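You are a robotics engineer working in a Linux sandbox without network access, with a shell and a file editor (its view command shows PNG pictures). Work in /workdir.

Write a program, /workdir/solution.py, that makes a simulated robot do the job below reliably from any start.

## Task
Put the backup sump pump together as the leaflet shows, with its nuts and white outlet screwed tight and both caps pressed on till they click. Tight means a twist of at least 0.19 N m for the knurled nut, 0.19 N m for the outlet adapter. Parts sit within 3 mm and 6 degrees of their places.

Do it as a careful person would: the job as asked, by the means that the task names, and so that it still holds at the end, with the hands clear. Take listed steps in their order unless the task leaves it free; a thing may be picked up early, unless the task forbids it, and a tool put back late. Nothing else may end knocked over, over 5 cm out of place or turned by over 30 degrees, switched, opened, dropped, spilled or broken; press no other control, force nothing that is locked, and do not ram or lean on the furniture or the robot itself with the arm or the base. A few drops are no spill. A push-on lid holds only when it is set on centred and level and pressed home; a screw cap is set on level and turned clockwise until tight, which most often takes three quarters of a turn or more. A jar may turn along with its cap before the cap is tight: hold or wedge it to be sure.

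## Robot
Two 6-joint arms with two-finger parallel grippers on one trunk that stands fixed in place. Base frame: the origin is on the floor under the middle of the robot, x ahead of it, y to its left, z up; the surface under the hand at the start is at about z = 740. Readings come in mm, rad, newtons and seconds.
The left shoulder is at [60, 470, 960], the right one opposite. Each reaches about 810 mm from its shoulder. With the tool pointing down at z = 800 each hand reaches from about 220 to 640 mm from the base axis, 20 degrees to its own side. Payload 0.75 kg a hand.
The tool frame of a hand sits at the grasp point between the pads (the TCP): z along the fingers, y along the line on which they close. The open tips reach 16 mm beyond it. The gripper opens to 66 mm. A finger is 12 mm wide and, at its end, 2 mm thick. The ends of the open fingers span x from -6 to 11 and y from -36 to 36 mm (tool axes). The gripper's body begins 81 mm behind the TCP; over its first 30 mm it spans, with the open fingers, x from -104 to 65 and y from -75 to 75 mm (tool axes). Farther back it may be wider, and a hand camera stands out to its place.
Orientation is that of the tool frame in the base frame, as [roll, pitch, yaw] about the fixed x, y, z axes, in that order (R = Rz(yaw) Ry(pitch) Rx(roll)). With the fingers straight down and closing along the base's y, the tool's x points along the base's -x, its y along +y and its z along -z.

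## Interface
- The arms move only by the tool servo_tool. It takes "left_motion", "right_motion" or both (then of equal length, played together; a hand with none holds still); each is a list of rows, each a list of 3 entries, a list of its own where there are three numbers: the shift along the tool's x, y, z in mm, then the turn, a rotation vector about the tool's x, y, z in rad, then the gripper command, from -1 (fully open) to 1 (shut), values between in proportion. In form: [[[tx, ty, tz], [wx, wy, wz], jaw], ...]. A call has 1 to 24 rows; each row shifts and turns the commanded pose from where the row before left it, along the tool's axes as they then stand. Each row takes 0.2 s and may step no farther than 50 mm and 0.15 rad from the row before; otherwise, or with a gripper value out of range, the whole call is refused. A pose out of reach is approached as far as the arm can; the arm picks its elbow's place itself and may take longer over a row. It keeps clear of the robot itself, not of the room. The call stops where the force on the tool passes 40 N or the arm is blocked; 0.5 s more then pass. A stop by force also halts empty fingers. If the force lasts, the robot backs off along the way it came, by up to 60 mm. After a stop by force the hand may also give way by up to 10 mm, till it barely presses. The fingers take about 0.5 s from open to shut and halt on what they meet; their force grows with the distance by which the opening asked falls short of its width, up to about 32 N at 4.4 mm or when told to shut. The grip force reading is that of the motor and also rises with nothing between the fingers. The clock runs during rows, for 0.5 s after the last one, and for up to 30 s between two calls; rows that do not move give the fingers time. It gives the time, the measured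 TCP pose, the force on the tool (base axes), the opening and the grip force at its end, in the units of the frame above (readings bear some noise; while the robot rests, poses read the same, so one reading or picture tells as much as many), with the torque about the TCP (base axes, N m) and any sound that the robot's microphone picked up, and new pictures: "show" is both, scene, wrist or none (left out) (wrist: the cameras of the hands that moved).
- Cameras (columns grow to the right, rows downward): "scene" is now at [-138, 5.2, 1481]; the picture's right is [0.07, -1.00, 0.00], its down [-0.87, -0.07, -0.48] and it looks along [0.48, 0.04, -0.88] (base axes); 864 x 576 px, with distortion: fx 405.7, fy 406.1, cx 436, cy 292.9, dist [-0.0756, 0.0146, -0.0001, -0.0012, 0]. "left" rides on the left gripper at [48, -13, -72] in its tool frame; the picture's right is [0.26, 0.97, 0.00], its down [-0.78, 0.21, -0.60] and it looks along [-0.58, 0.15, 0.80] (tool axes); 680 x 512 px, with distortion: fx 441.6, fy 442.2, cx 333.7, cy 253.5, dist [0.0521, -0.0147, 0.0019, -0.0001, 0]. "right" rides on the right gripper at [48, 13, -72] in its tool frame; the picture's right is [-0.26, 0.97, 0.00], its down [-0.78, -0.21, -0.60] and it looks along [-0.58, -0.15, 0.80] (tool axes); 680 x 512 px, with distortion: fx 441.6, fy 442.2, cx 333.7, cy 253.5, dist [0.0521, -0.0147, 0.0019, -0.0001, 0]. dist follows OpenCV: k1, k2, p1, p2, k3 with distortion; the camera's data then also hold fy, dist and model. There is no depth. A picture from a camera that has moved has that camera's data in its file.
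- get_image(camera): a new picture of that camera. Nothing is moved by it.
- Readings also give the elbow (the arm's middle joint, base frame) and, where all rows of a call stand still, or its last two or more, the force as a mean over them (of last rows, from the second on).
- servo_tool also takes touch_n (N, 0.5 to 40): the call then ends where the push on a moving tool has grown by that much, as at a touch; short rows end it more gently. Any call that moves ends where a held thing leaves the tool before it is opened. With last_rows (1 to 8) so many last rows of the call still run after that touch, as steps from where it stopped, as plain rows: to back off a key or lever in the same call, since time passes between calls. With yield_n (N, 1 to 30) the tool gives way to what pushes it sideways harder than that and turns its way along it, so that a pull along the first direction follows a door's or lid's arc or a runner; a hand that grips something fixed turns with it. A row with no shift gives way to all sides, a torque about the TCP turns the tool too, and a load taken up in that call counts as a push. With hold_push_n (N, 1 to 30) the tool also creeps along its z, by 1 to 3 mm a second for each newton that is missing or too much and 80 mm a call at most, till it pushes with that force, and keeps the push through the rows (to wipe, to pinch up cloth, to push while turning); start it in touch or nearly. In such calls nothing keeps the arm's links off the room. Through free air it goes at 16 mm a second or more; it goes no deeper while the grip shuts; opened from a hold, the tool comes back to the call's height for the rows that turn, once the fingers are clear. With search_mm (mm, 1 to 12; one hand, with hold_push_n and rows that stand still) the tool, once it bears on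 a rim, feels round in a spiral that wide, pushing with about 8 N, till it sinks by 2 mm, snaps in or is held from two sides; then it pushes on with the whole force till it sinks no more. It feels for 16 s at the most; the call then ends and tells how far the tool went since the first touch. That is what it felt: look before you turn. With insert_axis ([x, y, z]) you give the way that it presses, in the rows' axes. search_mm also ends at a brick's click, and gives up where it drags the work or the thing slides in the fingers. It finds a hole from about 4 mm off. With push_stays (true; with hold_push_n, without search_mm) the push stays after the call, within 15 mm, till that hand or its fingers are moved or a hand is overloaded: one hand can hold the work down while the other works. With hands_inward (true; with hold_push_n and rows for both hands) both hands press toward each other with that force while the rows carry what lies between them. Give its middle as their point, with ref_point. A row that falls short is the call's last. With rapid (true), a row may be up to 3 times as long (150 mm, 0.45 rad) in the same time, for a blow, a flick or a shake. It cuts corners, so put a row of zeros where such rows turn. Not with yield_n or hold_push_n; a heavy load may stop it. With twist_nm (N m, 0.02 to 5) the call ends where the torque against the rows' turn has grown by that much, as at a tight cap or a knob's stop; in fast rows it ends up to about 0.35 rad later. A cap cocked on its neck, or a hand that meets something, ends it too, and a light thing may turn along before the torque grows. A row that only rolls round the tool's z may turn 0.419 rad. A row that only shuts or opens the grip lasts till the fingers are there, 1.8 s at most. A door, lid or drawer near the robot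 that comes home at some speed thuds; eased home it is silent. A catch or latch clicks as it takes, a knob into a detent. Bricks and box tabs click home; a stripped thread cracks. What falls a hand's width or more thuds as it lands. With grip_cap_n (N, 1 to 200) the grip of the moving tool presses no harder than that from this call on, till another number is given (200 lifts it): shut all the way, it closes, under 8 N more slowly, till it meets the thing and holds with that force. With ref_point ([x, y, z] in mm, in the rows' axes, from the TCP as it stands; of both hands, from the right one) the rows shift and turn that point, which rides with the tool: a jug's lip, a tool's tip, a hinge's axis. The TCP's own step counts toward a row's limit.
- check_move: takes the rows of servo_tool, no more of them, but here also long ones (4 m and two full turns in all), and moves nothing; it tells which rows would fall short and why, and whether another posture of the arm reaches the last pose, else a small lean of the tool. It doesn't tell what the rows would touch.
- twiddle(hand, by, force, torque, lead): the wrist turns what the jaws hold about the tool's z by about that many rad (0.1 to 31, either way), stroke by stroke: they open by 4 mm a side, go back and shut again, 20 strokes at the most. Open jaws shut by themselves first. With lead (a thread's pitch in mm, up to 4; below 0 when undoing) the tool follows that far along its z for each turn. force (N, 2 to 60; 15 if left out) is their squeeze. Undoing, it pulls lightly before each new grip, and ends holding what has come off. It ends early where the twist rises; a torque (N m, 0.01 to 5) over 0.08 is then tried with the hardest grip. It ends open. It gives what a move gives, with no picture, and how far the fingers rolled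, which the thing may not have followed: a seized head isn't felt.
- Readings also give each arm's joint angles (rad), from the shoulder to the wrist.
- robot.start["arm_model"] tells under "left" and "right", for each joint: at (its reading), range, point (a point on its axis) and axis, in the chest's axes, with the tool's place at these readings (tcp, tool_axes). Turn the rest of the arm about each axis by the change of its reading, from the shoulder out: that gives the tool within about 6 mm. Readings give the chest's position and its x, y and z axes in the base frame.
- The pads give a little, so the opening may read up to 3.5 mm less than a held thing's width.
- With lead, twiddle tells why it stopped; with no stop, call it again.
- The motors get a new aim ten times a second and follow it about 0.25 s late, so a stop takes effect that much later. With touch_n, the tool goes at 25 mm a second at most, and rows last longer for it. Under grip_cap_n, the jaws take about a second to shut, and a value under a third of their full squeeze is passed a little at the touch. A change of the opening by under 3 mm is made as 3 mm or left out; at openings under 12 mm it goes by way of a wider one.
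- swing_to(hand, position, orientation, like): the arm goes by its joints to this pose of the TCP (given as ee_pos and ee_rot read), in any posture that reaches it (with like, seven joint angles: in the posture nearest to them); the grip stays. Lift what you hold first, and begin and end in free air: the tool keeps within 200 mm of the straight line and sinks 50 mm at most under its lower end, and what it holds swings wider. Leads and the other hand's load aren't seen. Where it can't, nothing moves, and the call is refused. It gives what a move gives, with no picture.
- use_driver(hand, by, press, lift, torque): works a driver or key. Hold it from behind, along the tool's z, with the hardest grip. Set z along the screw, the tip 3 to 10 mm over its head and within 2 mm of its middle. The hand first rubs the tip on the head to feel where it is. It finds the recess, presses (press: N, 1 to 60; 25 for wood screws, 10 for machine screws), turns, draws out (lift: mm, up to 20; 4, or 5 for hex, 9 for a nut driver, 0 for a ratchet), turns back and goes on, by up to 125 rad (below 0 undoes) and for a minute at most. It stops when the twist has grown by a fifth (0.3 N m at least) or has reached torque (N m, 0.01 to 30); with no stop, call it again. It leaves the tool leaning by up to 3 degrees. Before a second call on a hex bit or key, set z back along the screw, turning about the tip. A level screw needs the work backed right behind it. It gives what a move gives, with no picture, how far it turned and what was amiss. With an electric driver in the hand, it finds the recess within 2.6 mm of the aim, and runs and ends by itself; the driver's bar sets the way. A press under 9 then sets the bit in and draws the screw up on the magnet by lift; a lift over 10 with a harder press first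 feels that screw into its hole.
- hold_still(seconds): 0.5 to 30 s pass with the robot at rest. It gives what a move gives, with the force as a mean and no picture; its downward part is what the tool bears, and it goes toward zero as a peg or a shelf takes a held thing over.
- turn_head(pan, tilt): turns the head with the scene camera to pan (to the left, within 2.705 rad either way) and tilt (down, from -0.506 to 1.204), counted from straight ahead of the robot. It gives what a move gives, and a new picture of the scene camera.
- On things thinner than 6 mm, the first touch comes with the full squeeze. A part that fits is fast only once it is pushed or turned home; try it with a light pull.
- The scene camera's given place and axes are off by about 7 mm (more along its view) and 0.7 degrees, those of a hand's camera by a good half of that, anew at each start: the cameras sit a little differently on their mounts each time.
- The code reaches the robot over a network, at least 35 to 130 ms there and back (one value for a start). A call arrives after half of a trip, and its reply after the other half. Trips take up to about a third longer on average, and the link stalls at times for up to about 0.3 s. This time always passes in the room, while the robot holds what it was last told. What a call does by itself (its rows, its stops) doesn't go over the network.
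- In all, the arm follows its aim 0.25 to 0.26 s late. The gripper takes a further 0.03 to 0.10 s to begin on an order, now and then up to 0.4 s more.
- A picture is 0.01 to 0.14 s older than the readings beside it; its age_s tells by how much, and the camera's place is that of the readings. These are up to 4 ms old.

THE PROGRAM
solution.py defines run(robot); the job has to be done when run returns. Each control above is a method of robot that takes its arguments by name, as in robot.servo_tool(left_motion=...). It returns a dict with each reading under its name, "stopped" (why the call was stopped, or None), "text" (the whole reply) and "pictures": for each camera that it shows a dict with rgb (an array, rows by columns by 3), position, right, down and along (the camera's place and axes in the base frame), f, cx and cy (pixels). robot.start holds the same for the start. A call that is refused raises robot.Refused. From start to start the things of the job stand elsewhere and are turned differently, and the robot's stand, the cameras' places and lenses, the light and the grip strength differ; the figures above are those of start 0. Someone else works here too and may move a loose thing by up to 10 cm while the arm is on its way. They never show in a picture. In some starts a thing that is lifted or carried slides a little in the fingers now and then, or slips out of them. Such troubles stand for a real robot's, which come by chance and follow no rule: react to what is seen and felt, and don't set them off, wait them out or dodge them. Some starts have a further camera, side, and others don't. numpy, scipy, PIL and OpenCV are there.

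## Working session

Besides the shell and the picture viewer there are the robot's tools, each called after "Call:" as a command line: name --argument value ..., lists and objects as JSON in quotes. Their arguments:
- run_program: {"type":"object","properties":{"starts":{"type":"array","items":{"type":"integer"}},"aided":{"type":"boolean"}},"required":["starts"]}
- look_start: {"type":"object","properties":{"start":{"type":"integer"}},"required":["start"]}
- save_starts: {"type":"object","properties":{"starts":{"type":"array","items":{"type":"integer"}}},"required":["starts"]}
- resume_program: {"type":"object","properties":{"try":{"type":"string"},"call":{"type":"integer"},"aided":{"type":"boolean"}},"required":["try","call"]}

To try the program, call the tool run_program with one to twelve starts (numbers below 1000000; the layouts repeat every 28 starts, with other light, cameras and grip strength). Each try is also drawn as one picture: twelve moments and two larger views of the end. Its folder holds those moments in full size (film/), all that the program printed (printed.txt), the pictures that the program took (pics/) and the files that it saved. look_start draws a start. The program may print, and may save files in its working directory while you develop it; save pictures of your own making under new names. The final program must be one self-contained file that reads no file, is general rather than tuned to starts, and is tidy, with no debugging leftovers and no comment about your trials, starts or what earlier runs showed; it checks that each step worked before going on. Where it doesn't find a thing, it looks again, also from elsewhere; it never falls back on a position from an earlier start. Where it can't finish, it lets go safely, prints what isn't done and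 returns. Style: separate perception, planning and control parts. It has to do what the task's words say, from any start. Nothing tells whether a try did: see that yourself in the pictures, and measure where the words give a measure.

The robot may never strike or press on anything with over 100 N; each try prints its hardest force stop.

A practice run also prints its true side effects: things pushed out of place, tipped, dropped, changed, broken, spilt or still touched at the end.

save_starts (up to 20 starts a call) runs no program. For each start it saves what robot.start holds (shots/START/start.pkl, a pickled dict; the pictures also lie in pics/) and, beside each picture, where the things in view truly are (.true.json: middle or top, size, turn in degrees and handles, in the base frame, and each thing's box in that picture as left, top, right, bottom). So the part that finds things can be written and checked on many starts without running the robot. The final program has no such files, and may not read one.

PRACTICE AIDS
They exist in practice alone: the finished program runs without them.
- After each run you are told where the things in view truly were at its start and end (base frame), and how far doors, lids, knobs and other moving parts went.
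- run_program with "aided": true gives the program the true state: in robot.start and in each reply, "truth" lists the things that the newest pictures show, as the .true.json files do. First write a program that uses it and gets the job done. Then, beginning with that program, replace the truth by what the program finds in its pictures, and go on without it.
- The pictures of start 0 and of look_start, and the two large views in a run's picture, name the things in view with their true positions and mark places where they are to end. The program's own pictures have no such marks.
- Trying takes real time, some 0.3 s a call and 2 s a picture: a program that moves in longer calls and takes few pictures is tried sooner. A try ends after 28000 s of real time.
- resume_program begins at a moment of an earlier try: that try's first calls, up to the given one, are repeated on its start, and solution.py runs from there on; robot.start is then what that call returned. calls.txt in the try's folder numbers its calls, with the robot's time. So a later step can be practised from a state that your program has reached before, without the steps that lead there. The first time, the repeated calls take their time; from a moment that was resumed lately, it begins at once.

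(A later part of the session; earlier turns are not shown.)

View /workdir/view/a.png

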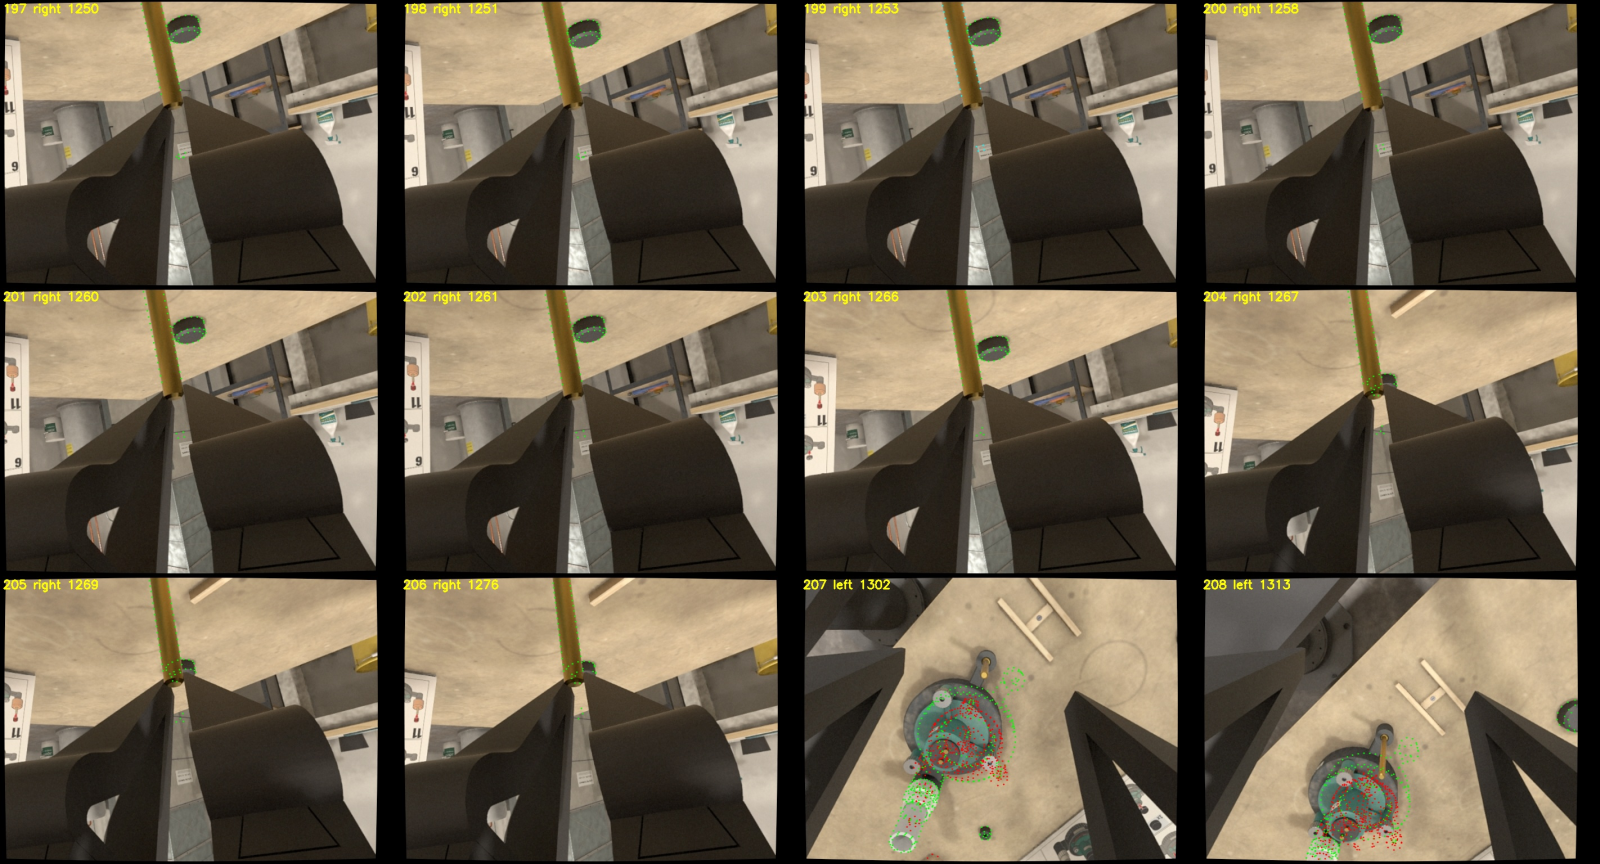

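View /workdir/runs/049_start25/film/08_1272s.png

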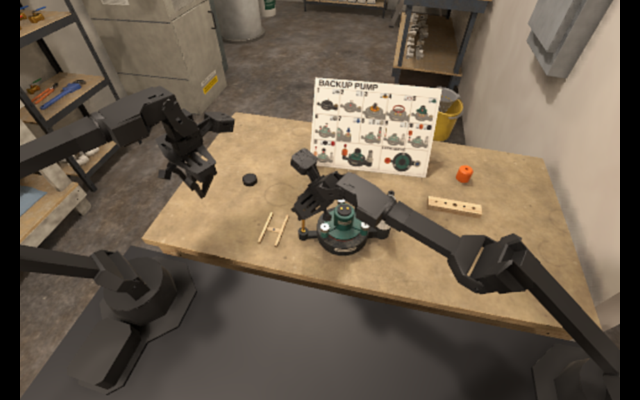

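```bash
cd /workdir/dev; sed -n 1,330p src/50_plan.py
```

```text
# ======================================================================================
# Planning: holds, free space and paths
# ======================================================================================

JOINT_LOW = np.array([-2.9, -1.6, 0.0, -2.8, 0.18, -2.9])
JOINT_HIGH = np.array([2.9, 1.29, 2.9, 2.8, 2.1, 2.9])
LOWEST_SHOULDER, LEAST_BEND = 1.2, 0.28
EASY_TORQUE, LIFTING_TORQUE = 11.5, 12.7
DECK = (178.0, 885.0)
LEANS = np.radians([0, 10, 19, 27, 34, 41, 48, 54, -15, -30, -45])
SPINS = turn(Z, np.arange(24) * np.pi / 12)


@dataclass
class Grip:
    """The fingers meet a part this high, this far from their tips and this far from its axis.

    A part that is to be handed over may be taken at one of the lower heights. To be turned over, it is taken at the
    shallow height and depth, which leave room for the fingertips whichever way it rests.
    """
    width: float
    height: float
    depth: float
    offset: float = 0.0
    play: float = 20.0
    lower: tuple = ()
    shallow: tuple = ()
    widest: float = 0.0
    mass: float = 0.0

    @property
    def opening(self):
        return min(self.width + self.play, OPEN)

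    def fits(self, width):
        """Whether fingers that have shut to this width hold the part."""
        return self.width - 5 < width < max(self.width, self.widest) + 3

    def holds(self, leans=LEANS, spins=SPINS, height=None, depth=None, tilt=0.0):
        """Tool poses in the part's frame, for each lean and side and for each spin about the part's axis."""
        pinch = shift((depth or self.depth) * UP - PAD_TIP)
        sides = (self.offset, -self.offset) if self.offset else (0,)
        return np.array([spins @ shift((0, y, height or self.height)) @ turn(X, -np.sign(y) * tilt) @ pointing(0, lean) @ pinch
                         for lean in leans for y in sides])


GRIPS = {
    'housing': Grip(35, 35, 9, offset=58.5, play=18),
    'shaft': Grip(8, 68, 7, play=18, lower=(28,), shallow=(28, 3.5)),
    'impeller': Grip(24, 40, 10, shallow=(36, 5)),
    'ring': Grip(7.3, 4, 3.5, offset=49.3, play=16),
    'motor': Grip(56, 45, 13, mass=0.72),
    'nut': Grip(24.4, 11.5, 5.5, shallow=(9.5, 3.5)),
    'poppet': Grip(11.8, 33, 5.5, shallow=(25, 3.5)),
    'adapter': Grip(43, 37, 9, shallow=(15, 6), widest=51.6),
    'riser': Grip(33.4, 62, 13, lower=(22,), shallow=(45, 8)),
    'rod': Grip(8, 118, 11, lower=(52, 76), shallow=(76, 3.5)),
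    'bumper': Grip(22, 9, 5.5, shallow=(8, 3.5)),
    'float': Grip(48, 33, 11, shallow=(28, 7)),
    'cap': Grip(49.4, 10.5, 6.5, shallow=(9.5, 4)),
    'stop': Grip(20.8, 10.5, 6.5, shallow=(9.5, 3.5)),
}


def part_spheres(shape, pose):
    """Small spheres on the rims of a part's solids."""
    points = [(x, y, z) + radius * direction for x, y, _, radius, low, high in shape.solids
              for z in np.linspace(low, high, 2 + int((high - low) / 25))
              for direction in heading(np.linspace(0, 2 * np.pi, 4 + int(radius / 3), endpoint=False))]
    return np.c_[carry(pose, np.array(points)), np.zeros(len(points))]


def footprint(shape, pose):
    """Discs (x, y, top, radius) that cover a body as seen from above."""
    top = carry(pose, shape.hull)[:, Z].max()
    return [(*spot(pose, (x, y, z))[:2], top if lies(pose) else pose[2, 3] + high, radius)
            for x, y, _, radius, low, high in shape.solids for z in np.linspace(low, high, 1 + lies(pose) * int(2 + (high - low) / 25))]


def padded(spheres):
    """Radii of a hand's spheres, with an allowance that grows away from the fingertips."""
    return spheres[:, 3] + 0.035 * norm(spheres[:, :3] - FINGERTIP * UP)


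class Space:
    """What a hand has to keep clear of: bodies (shape, pose), and the other hand if that is named."""

    def __init__(self, world, bench, but=(), extra=(), other=None):
        self.world, self.bench, self.other = world, bench, other
        self.bodies = [(thing.shape, thing.pose) for thing in world.known(but) if not thing.in_hand] + list(extra)

    def distance(self, points, limit=70.0):
        """Signed distance of points from all things, the bench top, the tall furniture and the robot's deck."""
        x, _, z = points.T
        nearest = np.minimum(z - TABLE + 3, corner_distance(x - DECK[0], z - DECK[1]))
        nearest = np.minimum(nearest, self.bench.at(self.bench.room, points))
        for shape, pose in self.bodies:
            hull = carry(pose, shape.hull)
            near = np.flatnonzero(((points > hull.min(0) - limit) & (points < hull.max(0) + limit)).all(1))
            nearest[near] = np.minimum(nearest[near], shape.distance(carry(inverse(pose), points[near])))
        if self.other:
            arm = self.world.arms[self.other]
            spheres, local = hand_spheres(self.other, arm.width), carry(inverse(arm.tool()), points)
            near = np.flatnonzero(norm(local) < 300)
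            nearest[near] = np.minimum(nearest[near], (cdist(local[near], spheres[:, :3]) - padded(spheres)).min(1))
        return nearest

    def clearance(self, tools, spheres):
        """The least gap of the spheres at each tool pose."""
        centres = carry(tools, spheres[:, :3])
        return (self.distance(centres.reshape(-1, 3)).reshape(centres.shape[:-1]) - padded(spheres)).min(-1)

    def posture_cost(self, hand, tools):
        """How awkward the arm is at each tool pose: much so if it would fall a little short, infinitely if far."""
        joints, bend = self.world.arms[hand].readings_for(tools)
        shoulder, forearm, wrist, roll = (joints[..., i] for i in (1, 3, 4, 5))
        cost = (6 * np.maximum(0, 0.6 - bend) + 50 * np.maximum(0, shoulder - 1.12) + 0.5 * forearm ** 2 + 0.12 * roll ** 2
                + 2 * np.maximum(0, 0.8 - wrist) + 15 * np.maximum(0, 0.42 - wrist) + 1.2 * tilt_of(tools @ turn(Y, np.pi))
                + 12 * (shoulder > LOWEST_SHOULDER))
        reached = (bend > LEAST_BEND) & ((joints > JOINT_LOW) & (joints < JOINT_HIGH)).all(-1)
        return np.where(reached, cost, np.inf)

    def cost(self, hand, tools, width, rise, mass=0.0):
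        """Cost of being at each tool pose, and that much above it, with the fingers this wide; infinite if it can't be."""
        cost = np.maximum(self.posture_cost(hand, tools), self.posture_cost(hand, lift(rise) @ tools))
        if mass:
            cost += 2.5 * np.maximum(0, shoulder_torque(self.world.arms[hand].readings_for(tools)[0], mass) - EASY_TORQUE)
        reached = np.isfinite(cost)
        cost[reached] += gap_cost(self.clearance(tools[reached], hand_spheres(hand, width)))
        before_lens = np.c_[carry(nominal_mount(hand), np.outer((0, 12, 24), UP)), np.zeros(3)]
        cost[reached] += 0.5 * np.clip(10 - self.clearance(tools[reached], before_lens), 0, 15)
        return cost

    def taking_cost(self, hand, tools, grip):
        """Cost of coming to each tool pose along the fingers' line, and of lifting a part from there."""
        cost = self.cost(hand, tools, grip.opening, 40, grip.mass)
        leaning = np.isfinite(cost) & (tools[..., 2, 2] > -0.85)
        for back in (40, 80):
            cost[leaning] += gap_cost(self.clearance(tools[leaning] @ lift(-back), hand_spheres(hand, grip.opening))) / 2
        return cost


def gap_cost(gap):
    return np.where(gap > 0.5, 0.35 * np.maximum(0, 7 - gap), 20 - 5 * gap) + np.where(gap > -2, 0, np.inf)


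def cheapest(cost):
    return np.unravel_index(np.argmin(cost), np.shape(cost))


def between(start, end, step, angle=0.1):
    """Poses along the straight way from one pose to another, without the first."""
    offset, twist = end[:3, 3] - start[:3, 3], to_twist(inverse(start) @ end)
    count = int(max(norm(offset) / step, norm(twist[3:]) / angle)) + 1
    return np.array([shift(offset * k) @ start @ from_twist(np.r_[0, 0, 0, twist[3:] * k])
                     for k in np.arange(1, count + 1) / count])


def within_reach(arm, tool):
    """A tool pose, drawn towards the shoulder as far as the arm needs."""
    inward = heading(bearing(SHOULDER[arm.hand] - spot(tool, (0, 0, -HAND_LENGTH))))
    options = shift(np.outer(np.arange(0, 200, 2.0), inward)) @ tool
    joints, bend = arm.readings_for(options)
    return options[np.argmax((bend > 0.6 * LEAST_BEND) & (joints[:, 1] < LOWEST_SHOULDER + 0.012))]


def plan_path(space, arm, goal, spheres):
    """Joint readings along a way to a tool pose: direct if that is clear, else up, over and down."""
    start, best = arm.tool(), (-np.inf, None)
    for height in (0, 800, 830, 870, 910, 950, 1000, 1060):
        up, over = (within_reach(arm, lift(max(0.0, height - tool[2, 3])) @ tool) for tool in (start, goal))
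        rising, sinking = (arm.readings_for(between(a, b, 25))[0] for a, b in ((start, up), (over, goal)))
        first, last = rising[-1], arm.readings_for(over)[0]
        count = int(np.abs((last - first) * (1.6, 1.6, 1.2, 1, 1, 0.8)).max() / 0.05) + 1
        joints = np.vstack([rising, np.linspace(first, last, count + 1)[1:], sinking])
        joints[:, 4] = np.minimum(joints[:, 4], JOINT_HIGH[4] + 0.04)
        tools = arm.tool(joints)
        from_ends = np.minimum(norm(tools[:, :3, 3] - start[:3, 3]), norm(tools[:, :3, 3] - goal[:3, 3]))
        gaps = space.clearance(np.array([start, *tools]), spheres)
        wanted = np.minimum(min(gaps[0], gaps[-1]) - 2 + 0.12 * from_ends, 28)
        spare = (gaps[1:] - wanted).min()
        best = max(best, (spare, joints), key=lambda option: option[0])
        if spare >= 0:
            break
    return best[1]


FIRST_VIEWS = (((470, 300), 350, -0.1, 1.3), ((640, 220), 430, 0.2, 0.5), ((600, -50), 450, 0.3, -0.3),
               ((330, -50), 420, 0.0, 0.6), ((340, 170), 400, -0.25, -0.7))


def viewing(hand, targets, distance, lean, spin):
    """Tool poses from which the hand's camera has these points in view, above the gap between the fingers."""
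    sight = spot(nominal_mount(hand), unit(np.array([0, -0.25, 1])) * distance)
    return shift(targets) @ pointing(bearing(targets - SHOULDER[hand]), lean) @ turn(Z, spin * SIDE[hand]) @ shift(-sight)


def close_view(space, thing, hands, chance):
    """The hand and the tool pose for a close look at a part, one of the good ones by chance; None if no hand gets near it."""
    options = []
    for hand in hands:
        ways = list(itertools.product((180, 220, 270), (-0.3, 0.1, 0.4, 0.7), (-0.7, 0.0, 0.7, 1.3)))
        tools = np.array([viewing(hand, thing.middle, *way) for way in ways])
        eyes = (tools @ nominal_mount(hand))[:, :3, 3]
        sight = space.distance(np.linspace(thing.middle + 25 * UP, eyes, 12).reshape(-1, 3)).reshape(12, -1).min(0)
        cost = space.posture_cost(hand, tools) + 0.04 * np.array(ways)[:, 0] + 0.3 * np.maximum(0, 22 - sight)
        cost += chance.uniform(0, 3, len(cost))
        cost[space.clearance(tools, hand_spheres(hand, OPEN)) < 20] = np.inf
        options += [(cost.min(), hand, tools[cost.argmin()])] if np.isfinite(cost.min()) else []
    return min(options, key=lambda option: option[0], default=[None] * 3)[1:]


def best_view(space, hand, window, interest):
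    """The tool pose whose picture, masked like the window, shows most of what is of interest; and how much."""
    points, weights = space.bench.points[::4, ::4].reshape(-1, 3), interest[::4, ::4].ravel()
    points, weights = (values[weights > 0.02 * weights.max()] for values in (points, weights))
    targets = space.bench.points[8::14, 8::14].reshape(-1, 3)
    ways = itertools.product((300, 400), (-0.3, 0.1, 0.5), (-0.7, 0.3, 1.3))
    tools = np.concatenate([viewing(hand, targets, *way) for way in ways])
    tools = tools[space.posture_cost(hand, tools) < 3]
    tools = tools[space.clearance(tools, hand_spheres(hand, OPEN)) > 25]
    gains = well_shown(window, carry(inverse(tools @ nominal_mount(hand)), points)) @ weights
    return gains.max(), tools[gains.argmax()]


# ======================================================================================
# Planning: how each part gets to its seat
# ======================================================================================

RESTAGING, HANDING_OVER = 5.0, 7.0
STROKE_STEP = np.radians(5)
MEETING_PLACE = np.array([370.0, 0.0, 990.0])


@dataclass
class Seat:
    """A part's place in the frame of the part that takes it, with heights above that place.

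    At the entry the two parts first meet, and at the release the fingers let go. A part with a pitch is then screwed
    down, and one that clicks is pressed on.
    """
    name: str
    base: str
    place: tuple
    entry: float
    release: float = 0.0
    pitch: float = 0.0
    clicks: bool = False


SEATS = [
    Seat('shaft', 'housing', (0, 0, 6), 18), Seat('impeller', 'shaft', (0, 0, 18), 58),
    Seat('ring', 'housing', (0, 0, 46), 4, 4), Seat('motor', 'housing', (0, 0, 52), 32),
    *[Seat('nut', 'housing', (x, y, 72), 12, 6, pitch=1.0) for x, y in STUDS],
    Seat('poppet', 'housing', (*OUTLET, 36), 18), Seat('adapter', 'housing', (*OUTLET, 50), 12, 7, pitch=2.2),
    Seat('riser', 'adapter', (0, 0, 25), 22), Seat('rod', 'housing', (*SOCKET, 8), 22),
    Seat('bumper', 'rod', (0, 0, 22), 113, 4), Seat('float', 'rod', (0, 0, 36), 99),
    Seat('cap', 'motor', (0, 0, 62), 11, 3, clicks=True), Seat('stop', 'rod', (0, 0, 125), 10, 2, clicks=True),
]


@dataclass
class Leg:
    """One carry of a part: the hand, its pose in the part's frame, and where to: 'goal', 'bench' or 'hand'."""
    cost: float
    hand: str = None
    hold: np.ndarray = None
    to: str = 'goal'
    site: np.ndarray = None


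def blindness(hand, name, holds):
    """Cost of holds in which the hand's camera doesn't see the foot of the part: it is above the picture, or behind the fingers."""
    x, y, z = np.moveaxis(inverse(holds @ nominal_mount(hand))[..., :3, 3], -1, 0)
    elevation = np.arctan2(-y, z)
    return 8 * np.clip(np.abs(elevation) - 0.42, 0, 0.3) + (name in IN_RACK) * (2 * ((elevation < 0.3) | (elevation > 0.55)) + 14 * (elevation < 0.17))


def delivery_costs(space, thing, goal, rise):
    """For each hand and each of a part's usual holds, the cost of bringing the part down to a goal."""
    grip = GRIPS[thing.name]
    holds = grip.holds()
    costs = np.array([space.cost(hand, goal @ holds, grip.width + 8, rise, grip.mass) + blindness(hand, thing.name, holds[:, :1])
                      for hand in SIDE])
    return np.broadcast_to(costs.min(-1, keepdims=True), costs.shape) if thing.shape.round else costs


def first_leg(holds, taking, to_go, sites, tables, last='goal', ends=()):
    """The first carry of the cheapest route, given for each hand and hold the costs of taking a part and of its last carry.

    On the way it may be set down at sites, which have such a table of costs each. The route may also stop at the first sites, the ends.
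    """
    target = np.full(to_go.shape, -1)
    for _ in range(4 * bool(sites)):
        remaining = (tables + to_go).min((1, 2, 3), keepdims=True)
        remaining[:len(ends)] = 0
        onward = tables + remaining + RESTAGING
        target, to_go = np.where(onward.min(0) < to_go, onward.argmin(0), target), np.minimum(onward.min(0), to_go)
    best = cheapest(taking + to_go)
    index = np.broadcast_to(target, taking.shape)[best]
    return Leg((taking + to_go)[best], list(SIDE)[best[0]], holds[best[1:]], *([last] if index < 0 else ['bench', sites[index]]))


def plan_leg(space, thing, to_go, spots=()):
    """The first carry of the cheapest route to a goal, by way of free spots on the bench if that is cheaper."""
    grip = GRIPS[thing.name]
    holds = grip.holds()

    def costs(site):
        return np.array([space.taking_cost(hand, site @ holds, grip) for hand in SIDE])

    taking = costs(thing.pose)
    if not len(spots) or (taking + to_go).min() <= to_go.min() + RESTAGING:
        return first_leg(holds, taking, to_go, [], None)
    tables = np.array([costs(site) for site in spots])
    if thing.shape.round:
        return first_leg(holds, taking, to_go, spots, tables.min(-1, keepdims=True))
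    tables = np.array([np.roll(table, -k, -1) for table in tables for k in range(0, len(SPINS), 3)])
    return first_leg(holds, taking, to_go, [site @ spin for site in spots for spin in SPINS[::3]], tables)


def plan_meeting(space, thing, giver, given, to_go):
    """How the other hand takes a part out of the giver's hold: the cost, the part's pose in the air and the new hold."""
    grip, taker = GRIPS[thing.name], OTHER[giver]
    cost = to_go[list(SIDE).index(taker)]
    cost = (cost if thing.name in IN_RACK else np.minimum(cost, 2 * RESTAGING + 4 * np.abs(LEANS)[:, None])).ravel()
    holds, cost = grip.holds().reshape(-1, 4, 4)[np.isfinite(cost)], cost[np.isfinite(cost)]
    giving, taking = hand_spheres(giver, grip.width + 12), hand_spheres(taker, grip.opening)
```

```bash
cd /workdir/dev; cat src/10_geometry.py; cat t16.py
```

```text
# ======================================================================================
# Geometry
# ======================================================================================

X, Y, Z = range(3)
TABLE = 740.0
SIDE = {'left': 1.0, 'right': -1.0}
OTHER = {'left': 'right', 'right': 'left'}
SHOULDER = {hand: np.array([60.0, 470.0 * side, 960.0]) for hand, side in SIDE.items()}
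JOINT_AXES = (Z, Y, Y, Z, Y, Z)
JOINT_ORIGINS = ((0, 0, 0), (0, 0, 0), (60, 0, 300), (0, 0, 200), (0, 0, 100), (0, 0, 105))
UPPER_ARM, FOREARM, HAND_LENGTH = np.hypot(60, 300), 300.0, 200.0
ELBOW_STRAIGHT = np.arctan2(60, 300)
LINK_MASSES = ((1, 0.8, (20, 0, 200)), (2, 0.4, (0, 0, 100)), (3, 0.45, (0, 0, 60)), (5, 0.9, (0, 0, 0)))
FINGERTIP = 16.0
PAD_TIP = np.array([3.0, 0.0, FINGERTIP])
OPEN = 66.0
UP = np.array([0.0, 0.0, 1.0])


def turn(axis, angle):
    angle = np.asarray(angle, float)
    pose = np.tile(np.eye(4), angle.shape + (1, 1))
    i, j = (axis + 1) % 3, (axis + 2) % 3
    pose[..., i, i] = pose[..., j, j] = np.cos(angle)
    pose[..., j, i] = np.sin(angle)
    pose[..., i, j] = -np.sin(angle)
    return pose


def shift(offset):
    offset = np.asarray(offset, float)
    pose = np.tile(np.eye(4), offset.shape[:-1] + (1, 1))
    pose[..., :3, 3] = offset
    return pose


def lift(height):
    return shift(np.multiply.outer(height, (0, 0, 1)))


PADS = lift(FINGERTIP - 6)


def inverse(pose):
    return np.linalg.inv(pose)


def carry(pose, points):
    """Points of a frame, in the frame that holds the pose."""
    return points @ np.swapaxes(pose[..., :3, :3], -1, -2) + pose[..., None, :3, 3]


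def spot(pose, point):
    return pose[..., :3, :3] @ np.asarray(point, float) + pose[..., :3, 3]


def from_twist(twist):
    pose = shift(twist[:3])
    pose[:3, :3] = Rotation.from_rotvec(twist[3:]).as_matrix()
    return pose


def to_twist(pose):
    return np.r_[pose[:3, 3], Rotation.from_matrix(pose[:3, :3]).as_rotvec()]


def adjoint(pose):
    """Matrix that takes a twist from a frame into the frame that holds its pose."""
    result = np.kron(np.eye(2), pose[:3, :3])
    result[:3, 3:] = np.cross(pose[:3, 3], pose[:3, :3], axis=0)
    return result


def norm(vectors):
    return np.linalg.norm(vectors, axis=-1)


def unit(vectors):
    return vectors / np.maximum(norm(vectors), 1e-9)[..., None]


def wrap(angle):
    return (angle + np.pi) % (2 * np.pi) - np.pi


def bearing(vector):
    return np.arctan2(vector[..., 1], vector[..., 0])


def heading(angle):
    return np.stack([np.cos(angle), np.sin(angle), 0 * angle], -1)


def tilt_of(pose):
    return np.arccos(np.clip(pose[..., 2, 2], -1, 1))


def lies(pose):
    return bool(abs(pose[2, 2]) < 0.8)


def upturned(pose):
    return bool(pose[2, 2] < -0.9)


def pointing(yaw, lean):
    """Tool turned fingers down, closing level, with the fingers leaning towards the bearing yaw."""
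    return turn(Z, yaw) @ turn(Y, np.pi - np.asarray(lean))


def link_frames(joints):
    """Frames of the six joints and of the tool, seen from the shoulder."""
    frames, pose = [], np.eye(4)
    for i, (axis, origin) in enumerate(zip(JOINT_AXES, JOINT_ORIGINS)):
        pose = pose @ shift(origin) @ turn(axis, joints[..., i])
        frames.append(pose)
    return frames + [pose @ lift(HAND_LENGTH - JOINT_ORIGINS[5][2])]


def joints_for(pose):
    """Joint angles, elbow up, for tool poses seen from the shoulder; the elbow is straight if out of reach."""
    wrist = spot(pose, (0, 0, -HAND_LENGTH))
    cosine = (norm(wrist) ** 2 - UPPER_ARM ** 2 - FOREARM ** 2) / (2 * UPPER_ARM * FOREARM)
    bend = np.arccos(np.clip(cosine, -1, 1))
    waist, elbow = bearing(wrist), bend + ELBOW_STRAIGHT
    shoulder = (np.arctan2(norm(wrist[..., :2]), wrist[..., 2]) - ELBOW_STRAIGHT
                - np.arctan2(FOREARM * np.sin(bend), UPPER_ARM + FOREARM * np.cos(bend)))
    rest = turn(Y, -shoulder - elbow) @ turn(Z, -waist) @ pose
    return np.stack([waist, shoulder, elbow, bearing(rest[..., :3, 2]), tilt_of(rest),
                     np.arctan2(rest[..., 2, 1], -rest[..., 2, 0])], -1)


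def tip_motion(joints):
    """How the fingertips shift and turn for a turn of each joint."""
    frames = link_frames(joints)
    tip = spot(frames[6], PAD_TIP)
    return np.array([np.r_[np.cross(frame[:3, axis], tip - frame[:3, 3]), frame[:3, axis]]
                     for frame, axis in zip(frames, JOINT_AXES)]).T


def gravity_torques(joints, masses=LINK_MASSES):
    """Torque in N m that masses (link, kg, centre), by default the arm's own, put on each joint."""
    frames = link_frames(joints)
    torques = np.zeros(np.shape(joints))
    for link, mass, centre in masses:
        for i in range(link + 1):
            lever, axis = spot(frames[link], centre) - frames[i][..., :3, 3], frames[i][..., :3, JOINT_AXES[i]]
            torques[..., i] += (axis[..., 1] * lever[..., 0] - axis[..., 0] * lever[..., 1]) * mass * 9.81e-3
    return torques


def load_torques(joints, mass):
    return gravity_torques(joints, [(5, mass, (0, 0, HAND_LENGTH - JOINT_ORIGINS[5][2]))])


def shoulder_torque(joints, mass):
    return (gravity_torques(joints) + load_torques(joints, mass))[..., 1]


def finger_corners(length):
    """Corners (x, distance outside the opening) of a finger's section at a length from its tip."""
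    back, front = -1.8 - 0.354 * length, 8 + 0.204 * length
    inner, outer = 0.097 * length, 2.3 + 0.424 * length
    return np.array([(back, inner), (front, inner), (front, outer), (back, outer)])


def finger_point(side, corner, length, width):
    x, outside = finger_corners(length)[corner]
    return np.array([x, side * (width / 2 + outside), FINGERTIP - length])


def hand_spheres(hand, width):
    """Spheres (x, y, z, radius) that fill the gripper, in the tool frame."""
    spheres = [(x, y, -97, 18) for x in (-8, 8) for y in np.linspace(-63, 63, 6)]
    spheres += [(55, -13 * SIDE[hand], -88, 15), (-82, 0, -125, 30), (-45, 0, -125, 22), (0, 0, -130, 33),
                (0, 0, -165, 33), (0, 0, -200, 38)]
    for side in (-1, 1):
        spheres += [(x, side * (width / 2 + 21), -64, 15) for x in (-18, 0, 18)]
        for length in (1.5, 5, 9.5, 15, 22, 30, 40, 52, 66):
            (back, inner), _, (front, outer), _ = finger_corners(length)
            radius = (outer - inner) / 2
            spheres += [(x, side * (width / 2 + inner + radius), FINGERTIP - length, radius)
                        for x in np.linspace(back + 0.8 * radius, front - 0.8 * radius, 3)]
    return np.array(spheres)


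def corner_distance(a, b):
    """Signed distance from the region where both a and b are negative."""
    return np.hypot(np.maximum(a, 0), np.maximum(b, 0)) + np.minimum(np.maximum(a, b), 0)
# calibrate a part's model: free fit (no height prior) against the housing in the saved pictures
from vis import *
import core,glob
exec(open('devlib.py').read().split('def dump_world')[1].split('def mark')[0].join(['def dump_world','']))
def load(run,n):
    d=sorted(glob.glob(f'/workdir/runs/{run}*'))[-1];hand,data,st,truth=pickle.load(open(f'{d}/ov/{n:03d}.pkl','rb'))
    if data['rgb'].ndim<3: data['rgb']=cv2.imdecode(data['rgb'],1)
    W=World(['housing','rack']+[x.name for x in SEATS]);load_world(W,st);return W,hand,W.develop(hand,Picture(data)),truth
if __name__=='__main__':
  for r,h in ((12.3,17),(12.0,17),(11.8,17),(12.0,16.5)):
    SHAPES['nut']=lathe('mirror', (3, 0), (8, 0), (8, 3.9), (r, 3.9), (r, h), 'steel', (3, h), 'dark', (3, 0));o=[]
    for n in (1,4,8,12,16):
        W,hand,pic,T=load('022',n);nut=W.things[6];z=77.7-(n-1)*0.3
        W.put(nut,W['housing'].pose@shift((0,64,z)),spread_of(.3,4,.003,.01),W['housing']);W.observe(hand,pic);o.append(nut.local[:3,3]-(0,64,z))
    print(r,h,*o)
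```

```bash
cd /workdir/dev; sed -n 330,574p src/50_plan.py
```

```text
    giving, taking = hand_spheres(giver, grip.width + 12), hand_spheres(taker, grip.opening)
    gaps = np.full(len(holds), np.inf)
    for giver_back, taker_back in ((0, 0), (0, 25), (0, 55), (25, 0), (55, 0)):
        centres = carry(holds @ lift(-taker_back), taking[:, :3]).reshape(-1, 3)
        distances = cdist(centres, carry(given @ lift(-giver_back), giving[:, :3])) - padded(giving)
        gaps = np.minimum(gaps, (distances.min(1).reshape(len(holds), len(taking)) - padded(taking)).min(1))
    cost = cost + gap_cost(gaps - 2)
    best = np.argsort(cost)[:30]
    if not len(best) or np.isinf(cost[best[0]]):
        return np.inf, None, None
    aims = np.concatenate([pointing(np.arange(12) * np.pi / 6, lean) for lean in (0.25, 0.6, 0.95, 1.3)])
    tools = (shift(MEETING_PLACE) @ aims[:, None] @ SPINS[::2]).reshape(-1, 4, 4)
    tools = tools[space.posture_cost(giver, tools) < 5]
    takers = tools[:, None] @ inverse(given) @ holds[best]
    crossing = sum(np.maximum(0, 70 - SIDE[hand] * spot(poses, -HAND_LENGTH * UP)[..., 1])
                   for hand, poses in ((giver, tools[:, None]), (taker, takers)))
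    total = (space.posture_cost(giver, tools)[:, None] + cost[best] + 0.05 * crossing
             + np.maximum(space.posture_cost(taker, takers), space.posture_cost(taker, takers @ lift(-70))))
    offer, hold = cheapest(total)
    return total.min(), tools[offer] @ inverse(given), holds[best[hold]]


def plan_handover(space, thing, to_go):
    """The cheapest way to pick a part up so that the other hand can take it over."""
    grip, options = GRIPS[thing.name], []
    for hand, height in itertools.product(SIDE, grip.lower):
        holds = grip.holds(np.r_[LEANS, np.radians([64, 75])], height=height)
        costs = space.taking_cost(hand, thing.pose @ holds, grip)
        options += [(row.min(), hand, circuit[row.argmin()]) for row, circuit in zip(costs, holds) if np.isfinite(row.min())]
    legs = [Leg(cost + HANDING_OVER + plan_meeting(space, thing, hand, hold, to_go)[0], hand, hold, 'hand')
            for cost, hand, hold in options]
    return min(legs, key=lambda leg: leg.cost, default=Leg(np.inf))


def free_spots(space, thing, remoteness, count=8):
    """Poses on the bare bench top with room for the fingers, the least remote first."""
    points = space.bench.points[::3, ::3].reshape(-1, 3)
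    points = points[space.bench.at(space.bench.bare, points) > thing.shape.radius + 14]
    for body in space.bodies:
        for x, y, top, radius in footprint(*body):
            points = points[norm(points[:, :2] - (x, y)) > radius + thing.shape.radius + 16 + 0.25 * min(top - TABLE, 160)]
    spots = []
    while len(points) and len(spots) < count:
        spots.append(points[remoteness(points).argmin()])
        points = points[norm(points - spots[-1]) > 55]
    return [shift(place) for place in spots]


def lying_sites(space, thing, spots):
    """The poses at these spots in which a part has room to lie on its side."""
    def has_room(site):
        outline = carry(site, thing.shape.hull) * (1, 1, 0) + (TABLE + 40) * UP
        return space.bench.at(space.bench.bare, outline).min() > 14 and space.distance(outline).min() > 25

    return list(filter(has_room, (site @ spin @ rest for site in spots for spin in SPINS[::2] for rest in thing.rests[1:2])))


def plan_righting(space, thing, to_go, lay=False):
    """The first carry on the cheapest way to get a fallen part upright, onto the bench or into the other hand.

    With lay, the part is upright, and is to be laid down where it can later be righted.
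    """
    grip = GRIPS[thing.name]
    holds = grip.holds(np.radians(np.arange(-175, 180, 10)), SPINS, *grip.shallow)

    def costs(site, most_askew=0.15):
        tools, cost = site @ holds, np.full((2, *holds.shape[:2]), np.inf)
        askew = np.abs(tools[..., 2, 1])
        apt = (askew < most_askew) & (tools[..., 2, 2] < -0.3)
        cost[:, apt] = [space.taking_cost(hand, tools[apt], grip) + 20 * askew[apt] for hand in SIDE]
        return cost

    spots = free_spots(space, thing, lambda points: reach_to(points).max(0), 7)
    spots += free_spots(space, thing, lambda points: norm(points - thing.place) + reach_to(points).min(0), 2)
    ends = [] if thing.name in IN_RACK else spots
    sites, taking = ends + lying_sites(space, thing, spots), costs(thing.pose, 0.6)
    tables = np.array([costs(site).min(-1, keepdims=True) for site in sites]).reshape(-1, 2, len(holds), 1)
    passing = np.full(tables.shape[1:], np.inf)
    leg = first_leg(holds, taking, passing, sites, tables, ends=ends)
    if leg.cost < 30:
        return leg
    easy = np.minimum(tables.min(0, initial=np.inf), taking.min(-1, keepdims=True)) < 12
    for index, lean, _ in np.argwhere(easy):
        passing[index, lean] = HANDING_OVER + plan_meeting(space, thing, list(SIDE)[index], holds[lean, 0], to_go)[0]
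    if lay and sites:
        remaining = (tables + passing).min((1, 2, 3))
        return first_leg(holds, taking, np.full(passing.shape, np.inf), sites, tables + remaining[:, None, None, None], ends=sites)
    return Leg(np.inf) if lay else first_leg(holds, taking, passing, sites, tables, 'hand', ends)


def reach_to(points):
    """Level distances of points from the left and the right shoulder."""
    return np.array([norm((points - shoulder)[..., :2]) for shoulder in SHOULDER.values()])


def plan_route(space, thing, goal, rise):
    """The first carry on the cheapest of all routes to a goal."""
    to_go = delivery_costs(space, thing, goal, rise)
    if thing.fallen:
        leg = plan_righting(space, thing, to_go)
    else:
        spots = [] if thing.name in IN_RACK else free_spots(space, thing, lambda points: reach_to(points).max(0))
        leg = plan_leg(space, thing, to_go, spots)
        if leg.cost > to_go.min() + HANDING_OVER + 4:
            leg = min(leg, plan_handover(space, thing, to_go), key=lambda option: option.cost)
    note('leg', thing.name, leg.hand, leg.to, leg.cost, 'goal', to_go.min((1, 2)), 'lean', leg.hold is not None and np.degrees(np.pi - tilt_of(leg.hold)))
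    return leg


def find_hindrance(world, bench, thing, goal, rise, cost):
    """The neighbour without which a part's route would cost much less; None if there is none."""
    neighbours = sorted((other for other in world.known([thing]) if other.loose), key=lambda other: norm(other.place - thing.place))
    return next((other for other in neighbours[:3]
                 if plan_route(Space(world, bench, [other]), thing, goal, rise).cost < cost - 12), None)


def plan_push(space, thing):
    """The hand, and its pose in a part's frame, whose shut fingertips best press on the part's top."""
    holds = Grip(0, thing.shape.height, 0).holds(LEANS[:6])
    cost = np.array([space.cost(hand, thing.pose @ holds, 0, 30) + 4 * tilt_of(holds @ turn(Y, np.pi)) for hand in SIDE])
    best = cheapest(cost)
    return (list(SIDE)[best[0]], holds[best[1:]]) if np.isfinite(cost[best]) else (None, None)


def plan_slide(space, arm, thing):
    """The shift along the bench top that brings a heavy part to where the arm that holds it can lift it."""
    grip, tool = GRIPS[thing.name], arm.tool()
    spheres = np.vstack([hand_spheres(arm.hand, grip.width), part_spheres(thing.shape, thing.local)])
    directions = heading(bearing(SHOULDER[arm.hand] - thing.place) + np.radians(np.arange(-45, 46, 15)))
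    offsets = directions[:, None] * np.arange(0, 200, 10.0)[:, None]
    tools = shift(offsets) @ tool
    gaps = space.clearance(lift(12) @ tools, spheres)
    free = np.minimum.accumulate(gaps, 1) > min(gaps[0, 0] - 1, 6)
    cost = np.maximum(shoulder_torque(arm.readings_for(tools)[0], grip.mass), LIFTING_TORQUE) + 0.002 * norm(offsets)
    return offsets[cheapest(np.where(free, cost, np.inf))]


def best_spin(space, hand, thing, site, rise):
    """The turn about its axis with which a held part is best brought to a site; None if there is no way."""
    spins = turn(Z, np.arange(48) * np.pi / 24) if thing.shape.round else SPINS[:1]
    tools = site @ spins @ inverse(thing.local)
    cost = space.cost(hand, tools, GRIPS[thing.name].width + 8, rise) + 20 * np.abs(tools[:, 2, 1])
    return spins[cost.argmin()] if np.isfinite(cost.min()) else None


def plan_stroke(space, name, site):
    """The hand and the tool poses, in the site's frame, of the widest clockwise stroke on a screw part; and its cost."""
    grip, options = GRIPS[name], []
    holds = grip.holds(LEANS[:4], turn(Z, -np.arange(72) * STROKE_STEP)) @ shift((1.5, 0, 0))
    for hand, circuit in itertools.product(SIDE, holds):
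        cost = space.cost(hand, site @ circuit, grip.width + 7, 15)
        order = np.roll(np.arange(len(circuit)), -cost.argmax())
        runs, count = ndimage.label(cost[order] < 5.5)
        for run in (order[runs == label] for label in range(1, count + 1)):
            run = run[max(0, len(run) - 29) // 2:][:29]
            options.append((40 / len(run) + 0.5 * cost[run].mean() + 6 * tilt_of(circuit[0] @ turn(Y, np.pi)), hand, circuit[run]))
    return min(options, key=lambda option: option[0], default=(np.inf, None, None))


# ======================================================================================
# Planning: drawing the housing within reach
# ======================================================================================

TUG, TUG_SKEWS, TUG_REACH = 28.0, np.radians([-26, 0, 26]), 695.0
SCREW_REACH, CARRY_REACH = 580.0, 555.0


def plan_drag(world, bench, stuck=()):
    """The cheapest series of tugs (hand, direction, pose) on the housing, and the parts that are in its way.

    The housing is too heavy to lift, and a hand can only draw it roughly towards its own shoulder.
    """
    housing = world['housing']
    things = world.known([housing])
    discs = np.array([(x, y, TABLE, radius + (24 if thing.shape.radius < 45 else 8), index)
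                      for index, thing in enumerate(things) for x, y, _, radius in footprint(thing.shape, thing.pose)]
                     + [(*bench.rest, 72, len(things))])
    prices = [np.inf if thing in stuck or thing.name in ('rack', 'ring', *IN_RACK) else 1.5 + 5 * GRIPS[thing.name].mass
              for thing in things]
    prices, axes = prices + [np.inf], housing.pose[:3, :2]
    screws = np.vstack([STUDS, OUTLET]) @ axes.T

    def depths(place):
        local = (discs[:, :3] - place) @ axes
        return discs[:, 3] - housing.shape.distance(np.c_[local, np.full(len(local), 10.0)])

    def awkwardness(place):
        return ((np.maximum(0, reach_to(place + screws).min(0) - SCREW_REACH) ** 2).sum() / 150
                + np.maximum(0, reach_to(place).min(0) - 520) * 0.01
                + np.maximum(0, reach_to(place)[np.argmin(reach_to(world['motor'].place))] - CARRY_REACH) ** 2 / 200)

    allowed = np.maximum(depths(housing.place) + 1, 0)
    routes = [(0.0, housing.place, (), frozenset())]
    best = (awkwardness(housing.place), (), frozenset())
    for _ in range(10):
        onward = {}
        for (cost, place, tugs, blockers), hand, skew in itertools.product(routes, SIDE, TUG_SKEWS):
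            direction = heading(bearing(SHOULDER[hand] - place) + skew)
            there = place + TUG * direction
            if norm((place - SHOULDER[hand])[:2]) > TUG_REACH or bench.at(bench.margin, there) < 80:
                continue
            met = frozenset(discs[depths(there) > allowed, 4].astype(int)) - blockers
            cost += 0.4 + 0.3 * abs(skew) + sum(prices[index] for index in met) + 0.7 * bool(tugs and tugs[-1][0] != hand)
            cell = (hand, *np.rint(there[:2] / 12))
            if cost < min(best[0], onward.get(cell, (np.inf,))[0]):
                onward[cell] = (cost, there, tugs + ((hand, direction, shift(there - housing.place) @ housing.pose),), blockers | met)
        routes = list(onward.values())
        best = min([best] + [(cost + awkwardness(place), *rest) for cost, place, *rest in routes], key=lambda option: option[0])
    return best[1], [things[index] for index in best[2]]


def plan_removal(world, bench, thing, reserved, user):
    """The carry that takes a part to a near spot that is clear of reserved bodies and that a hand reaches easily."""
    if thing.fallen:
        return plan_righting(Space(world, bench, extra=reserved), thing, np.full((2, len(LEANS), len(SPINS)), np.inf))
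    spots = free_spots(Space(world, bench, [thing], reserved), thing,
                       lambda points: norm(points - thing.place) + 3 * np.maximum(0, reach_to(points)[user] - 560), 6)
    space, legs = Space(world, bench), []
    for rank, site in enumerate(spots):
        site = site @ turn(Z, bearing(thing.pose[:3, 0]))
        leg = plan_leg(space, thing, delivery_costs(Space(world, bench, [thing]), thing, site, 40))
        legs.append(Leg(leg.cost + 0.5 * rank, leg.hand, leg.hold, 'bench', site))
    return min(legs, key=lambda leg: leg.cost, default=Leg(np.inf))


def plan_clearing(world, bench, thing, tugs):
    """The carry that takes a part out of the housing's way, towards the hand that will need it."""
    seat = next(seat for seat in SEATS if seat.name == thing.name)
    way = [(SHAPES['housing'], shift(offset) @ pose) for _, _, pose in tugs for offset in 22 * heading(np.arange(4) * np.pi / 2)]
    tower = {'adapter': OUTLET, 'rod': SOCKET}.get(seat.base, seat.place[:2])
    return plan_removal(world, bench, thing, way, np.argmin(reach_to(spot(tugs[-1][2], (*tower, 0)))))


def plan_tug(space, hand, direction, last=None):
    """The hold on the chamber's wall for a tug in a direction, best like the last one; None if there is none."""
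    housing, grip = space.world['housing'], GRIPS['housing']
    holds = np.concatenate([grip.holds(np.radians(np.arange(-30, 31, 10)), turn(Z, np.arange(48) * np.pi / 24), tilt=tilt)
                            for tilt in (0.07, 0.15)]).reshape(-1, 4, 4)
    tools = housing.pose @ holds
    askew = 1 - unit((spot(tools, PAD_TIP) - housing.place) * (1, 1, 0)) @ direction
    cost = (space.cost(hand, tools, grip.opening, 40) + 14 * askew + 12 * np.abs(tools[:, 2, 1])
            + 4 * np.maximum(0, 1.1 - space.world.arms[hand].readings_for(tools)[1]))
    if last is not None:
        cost += 1.0 * (np.abs(holds - last).max((1, 2)) > 1e-6)
    return holds[cost.argmin()] if cost.min() < 20 else None
```

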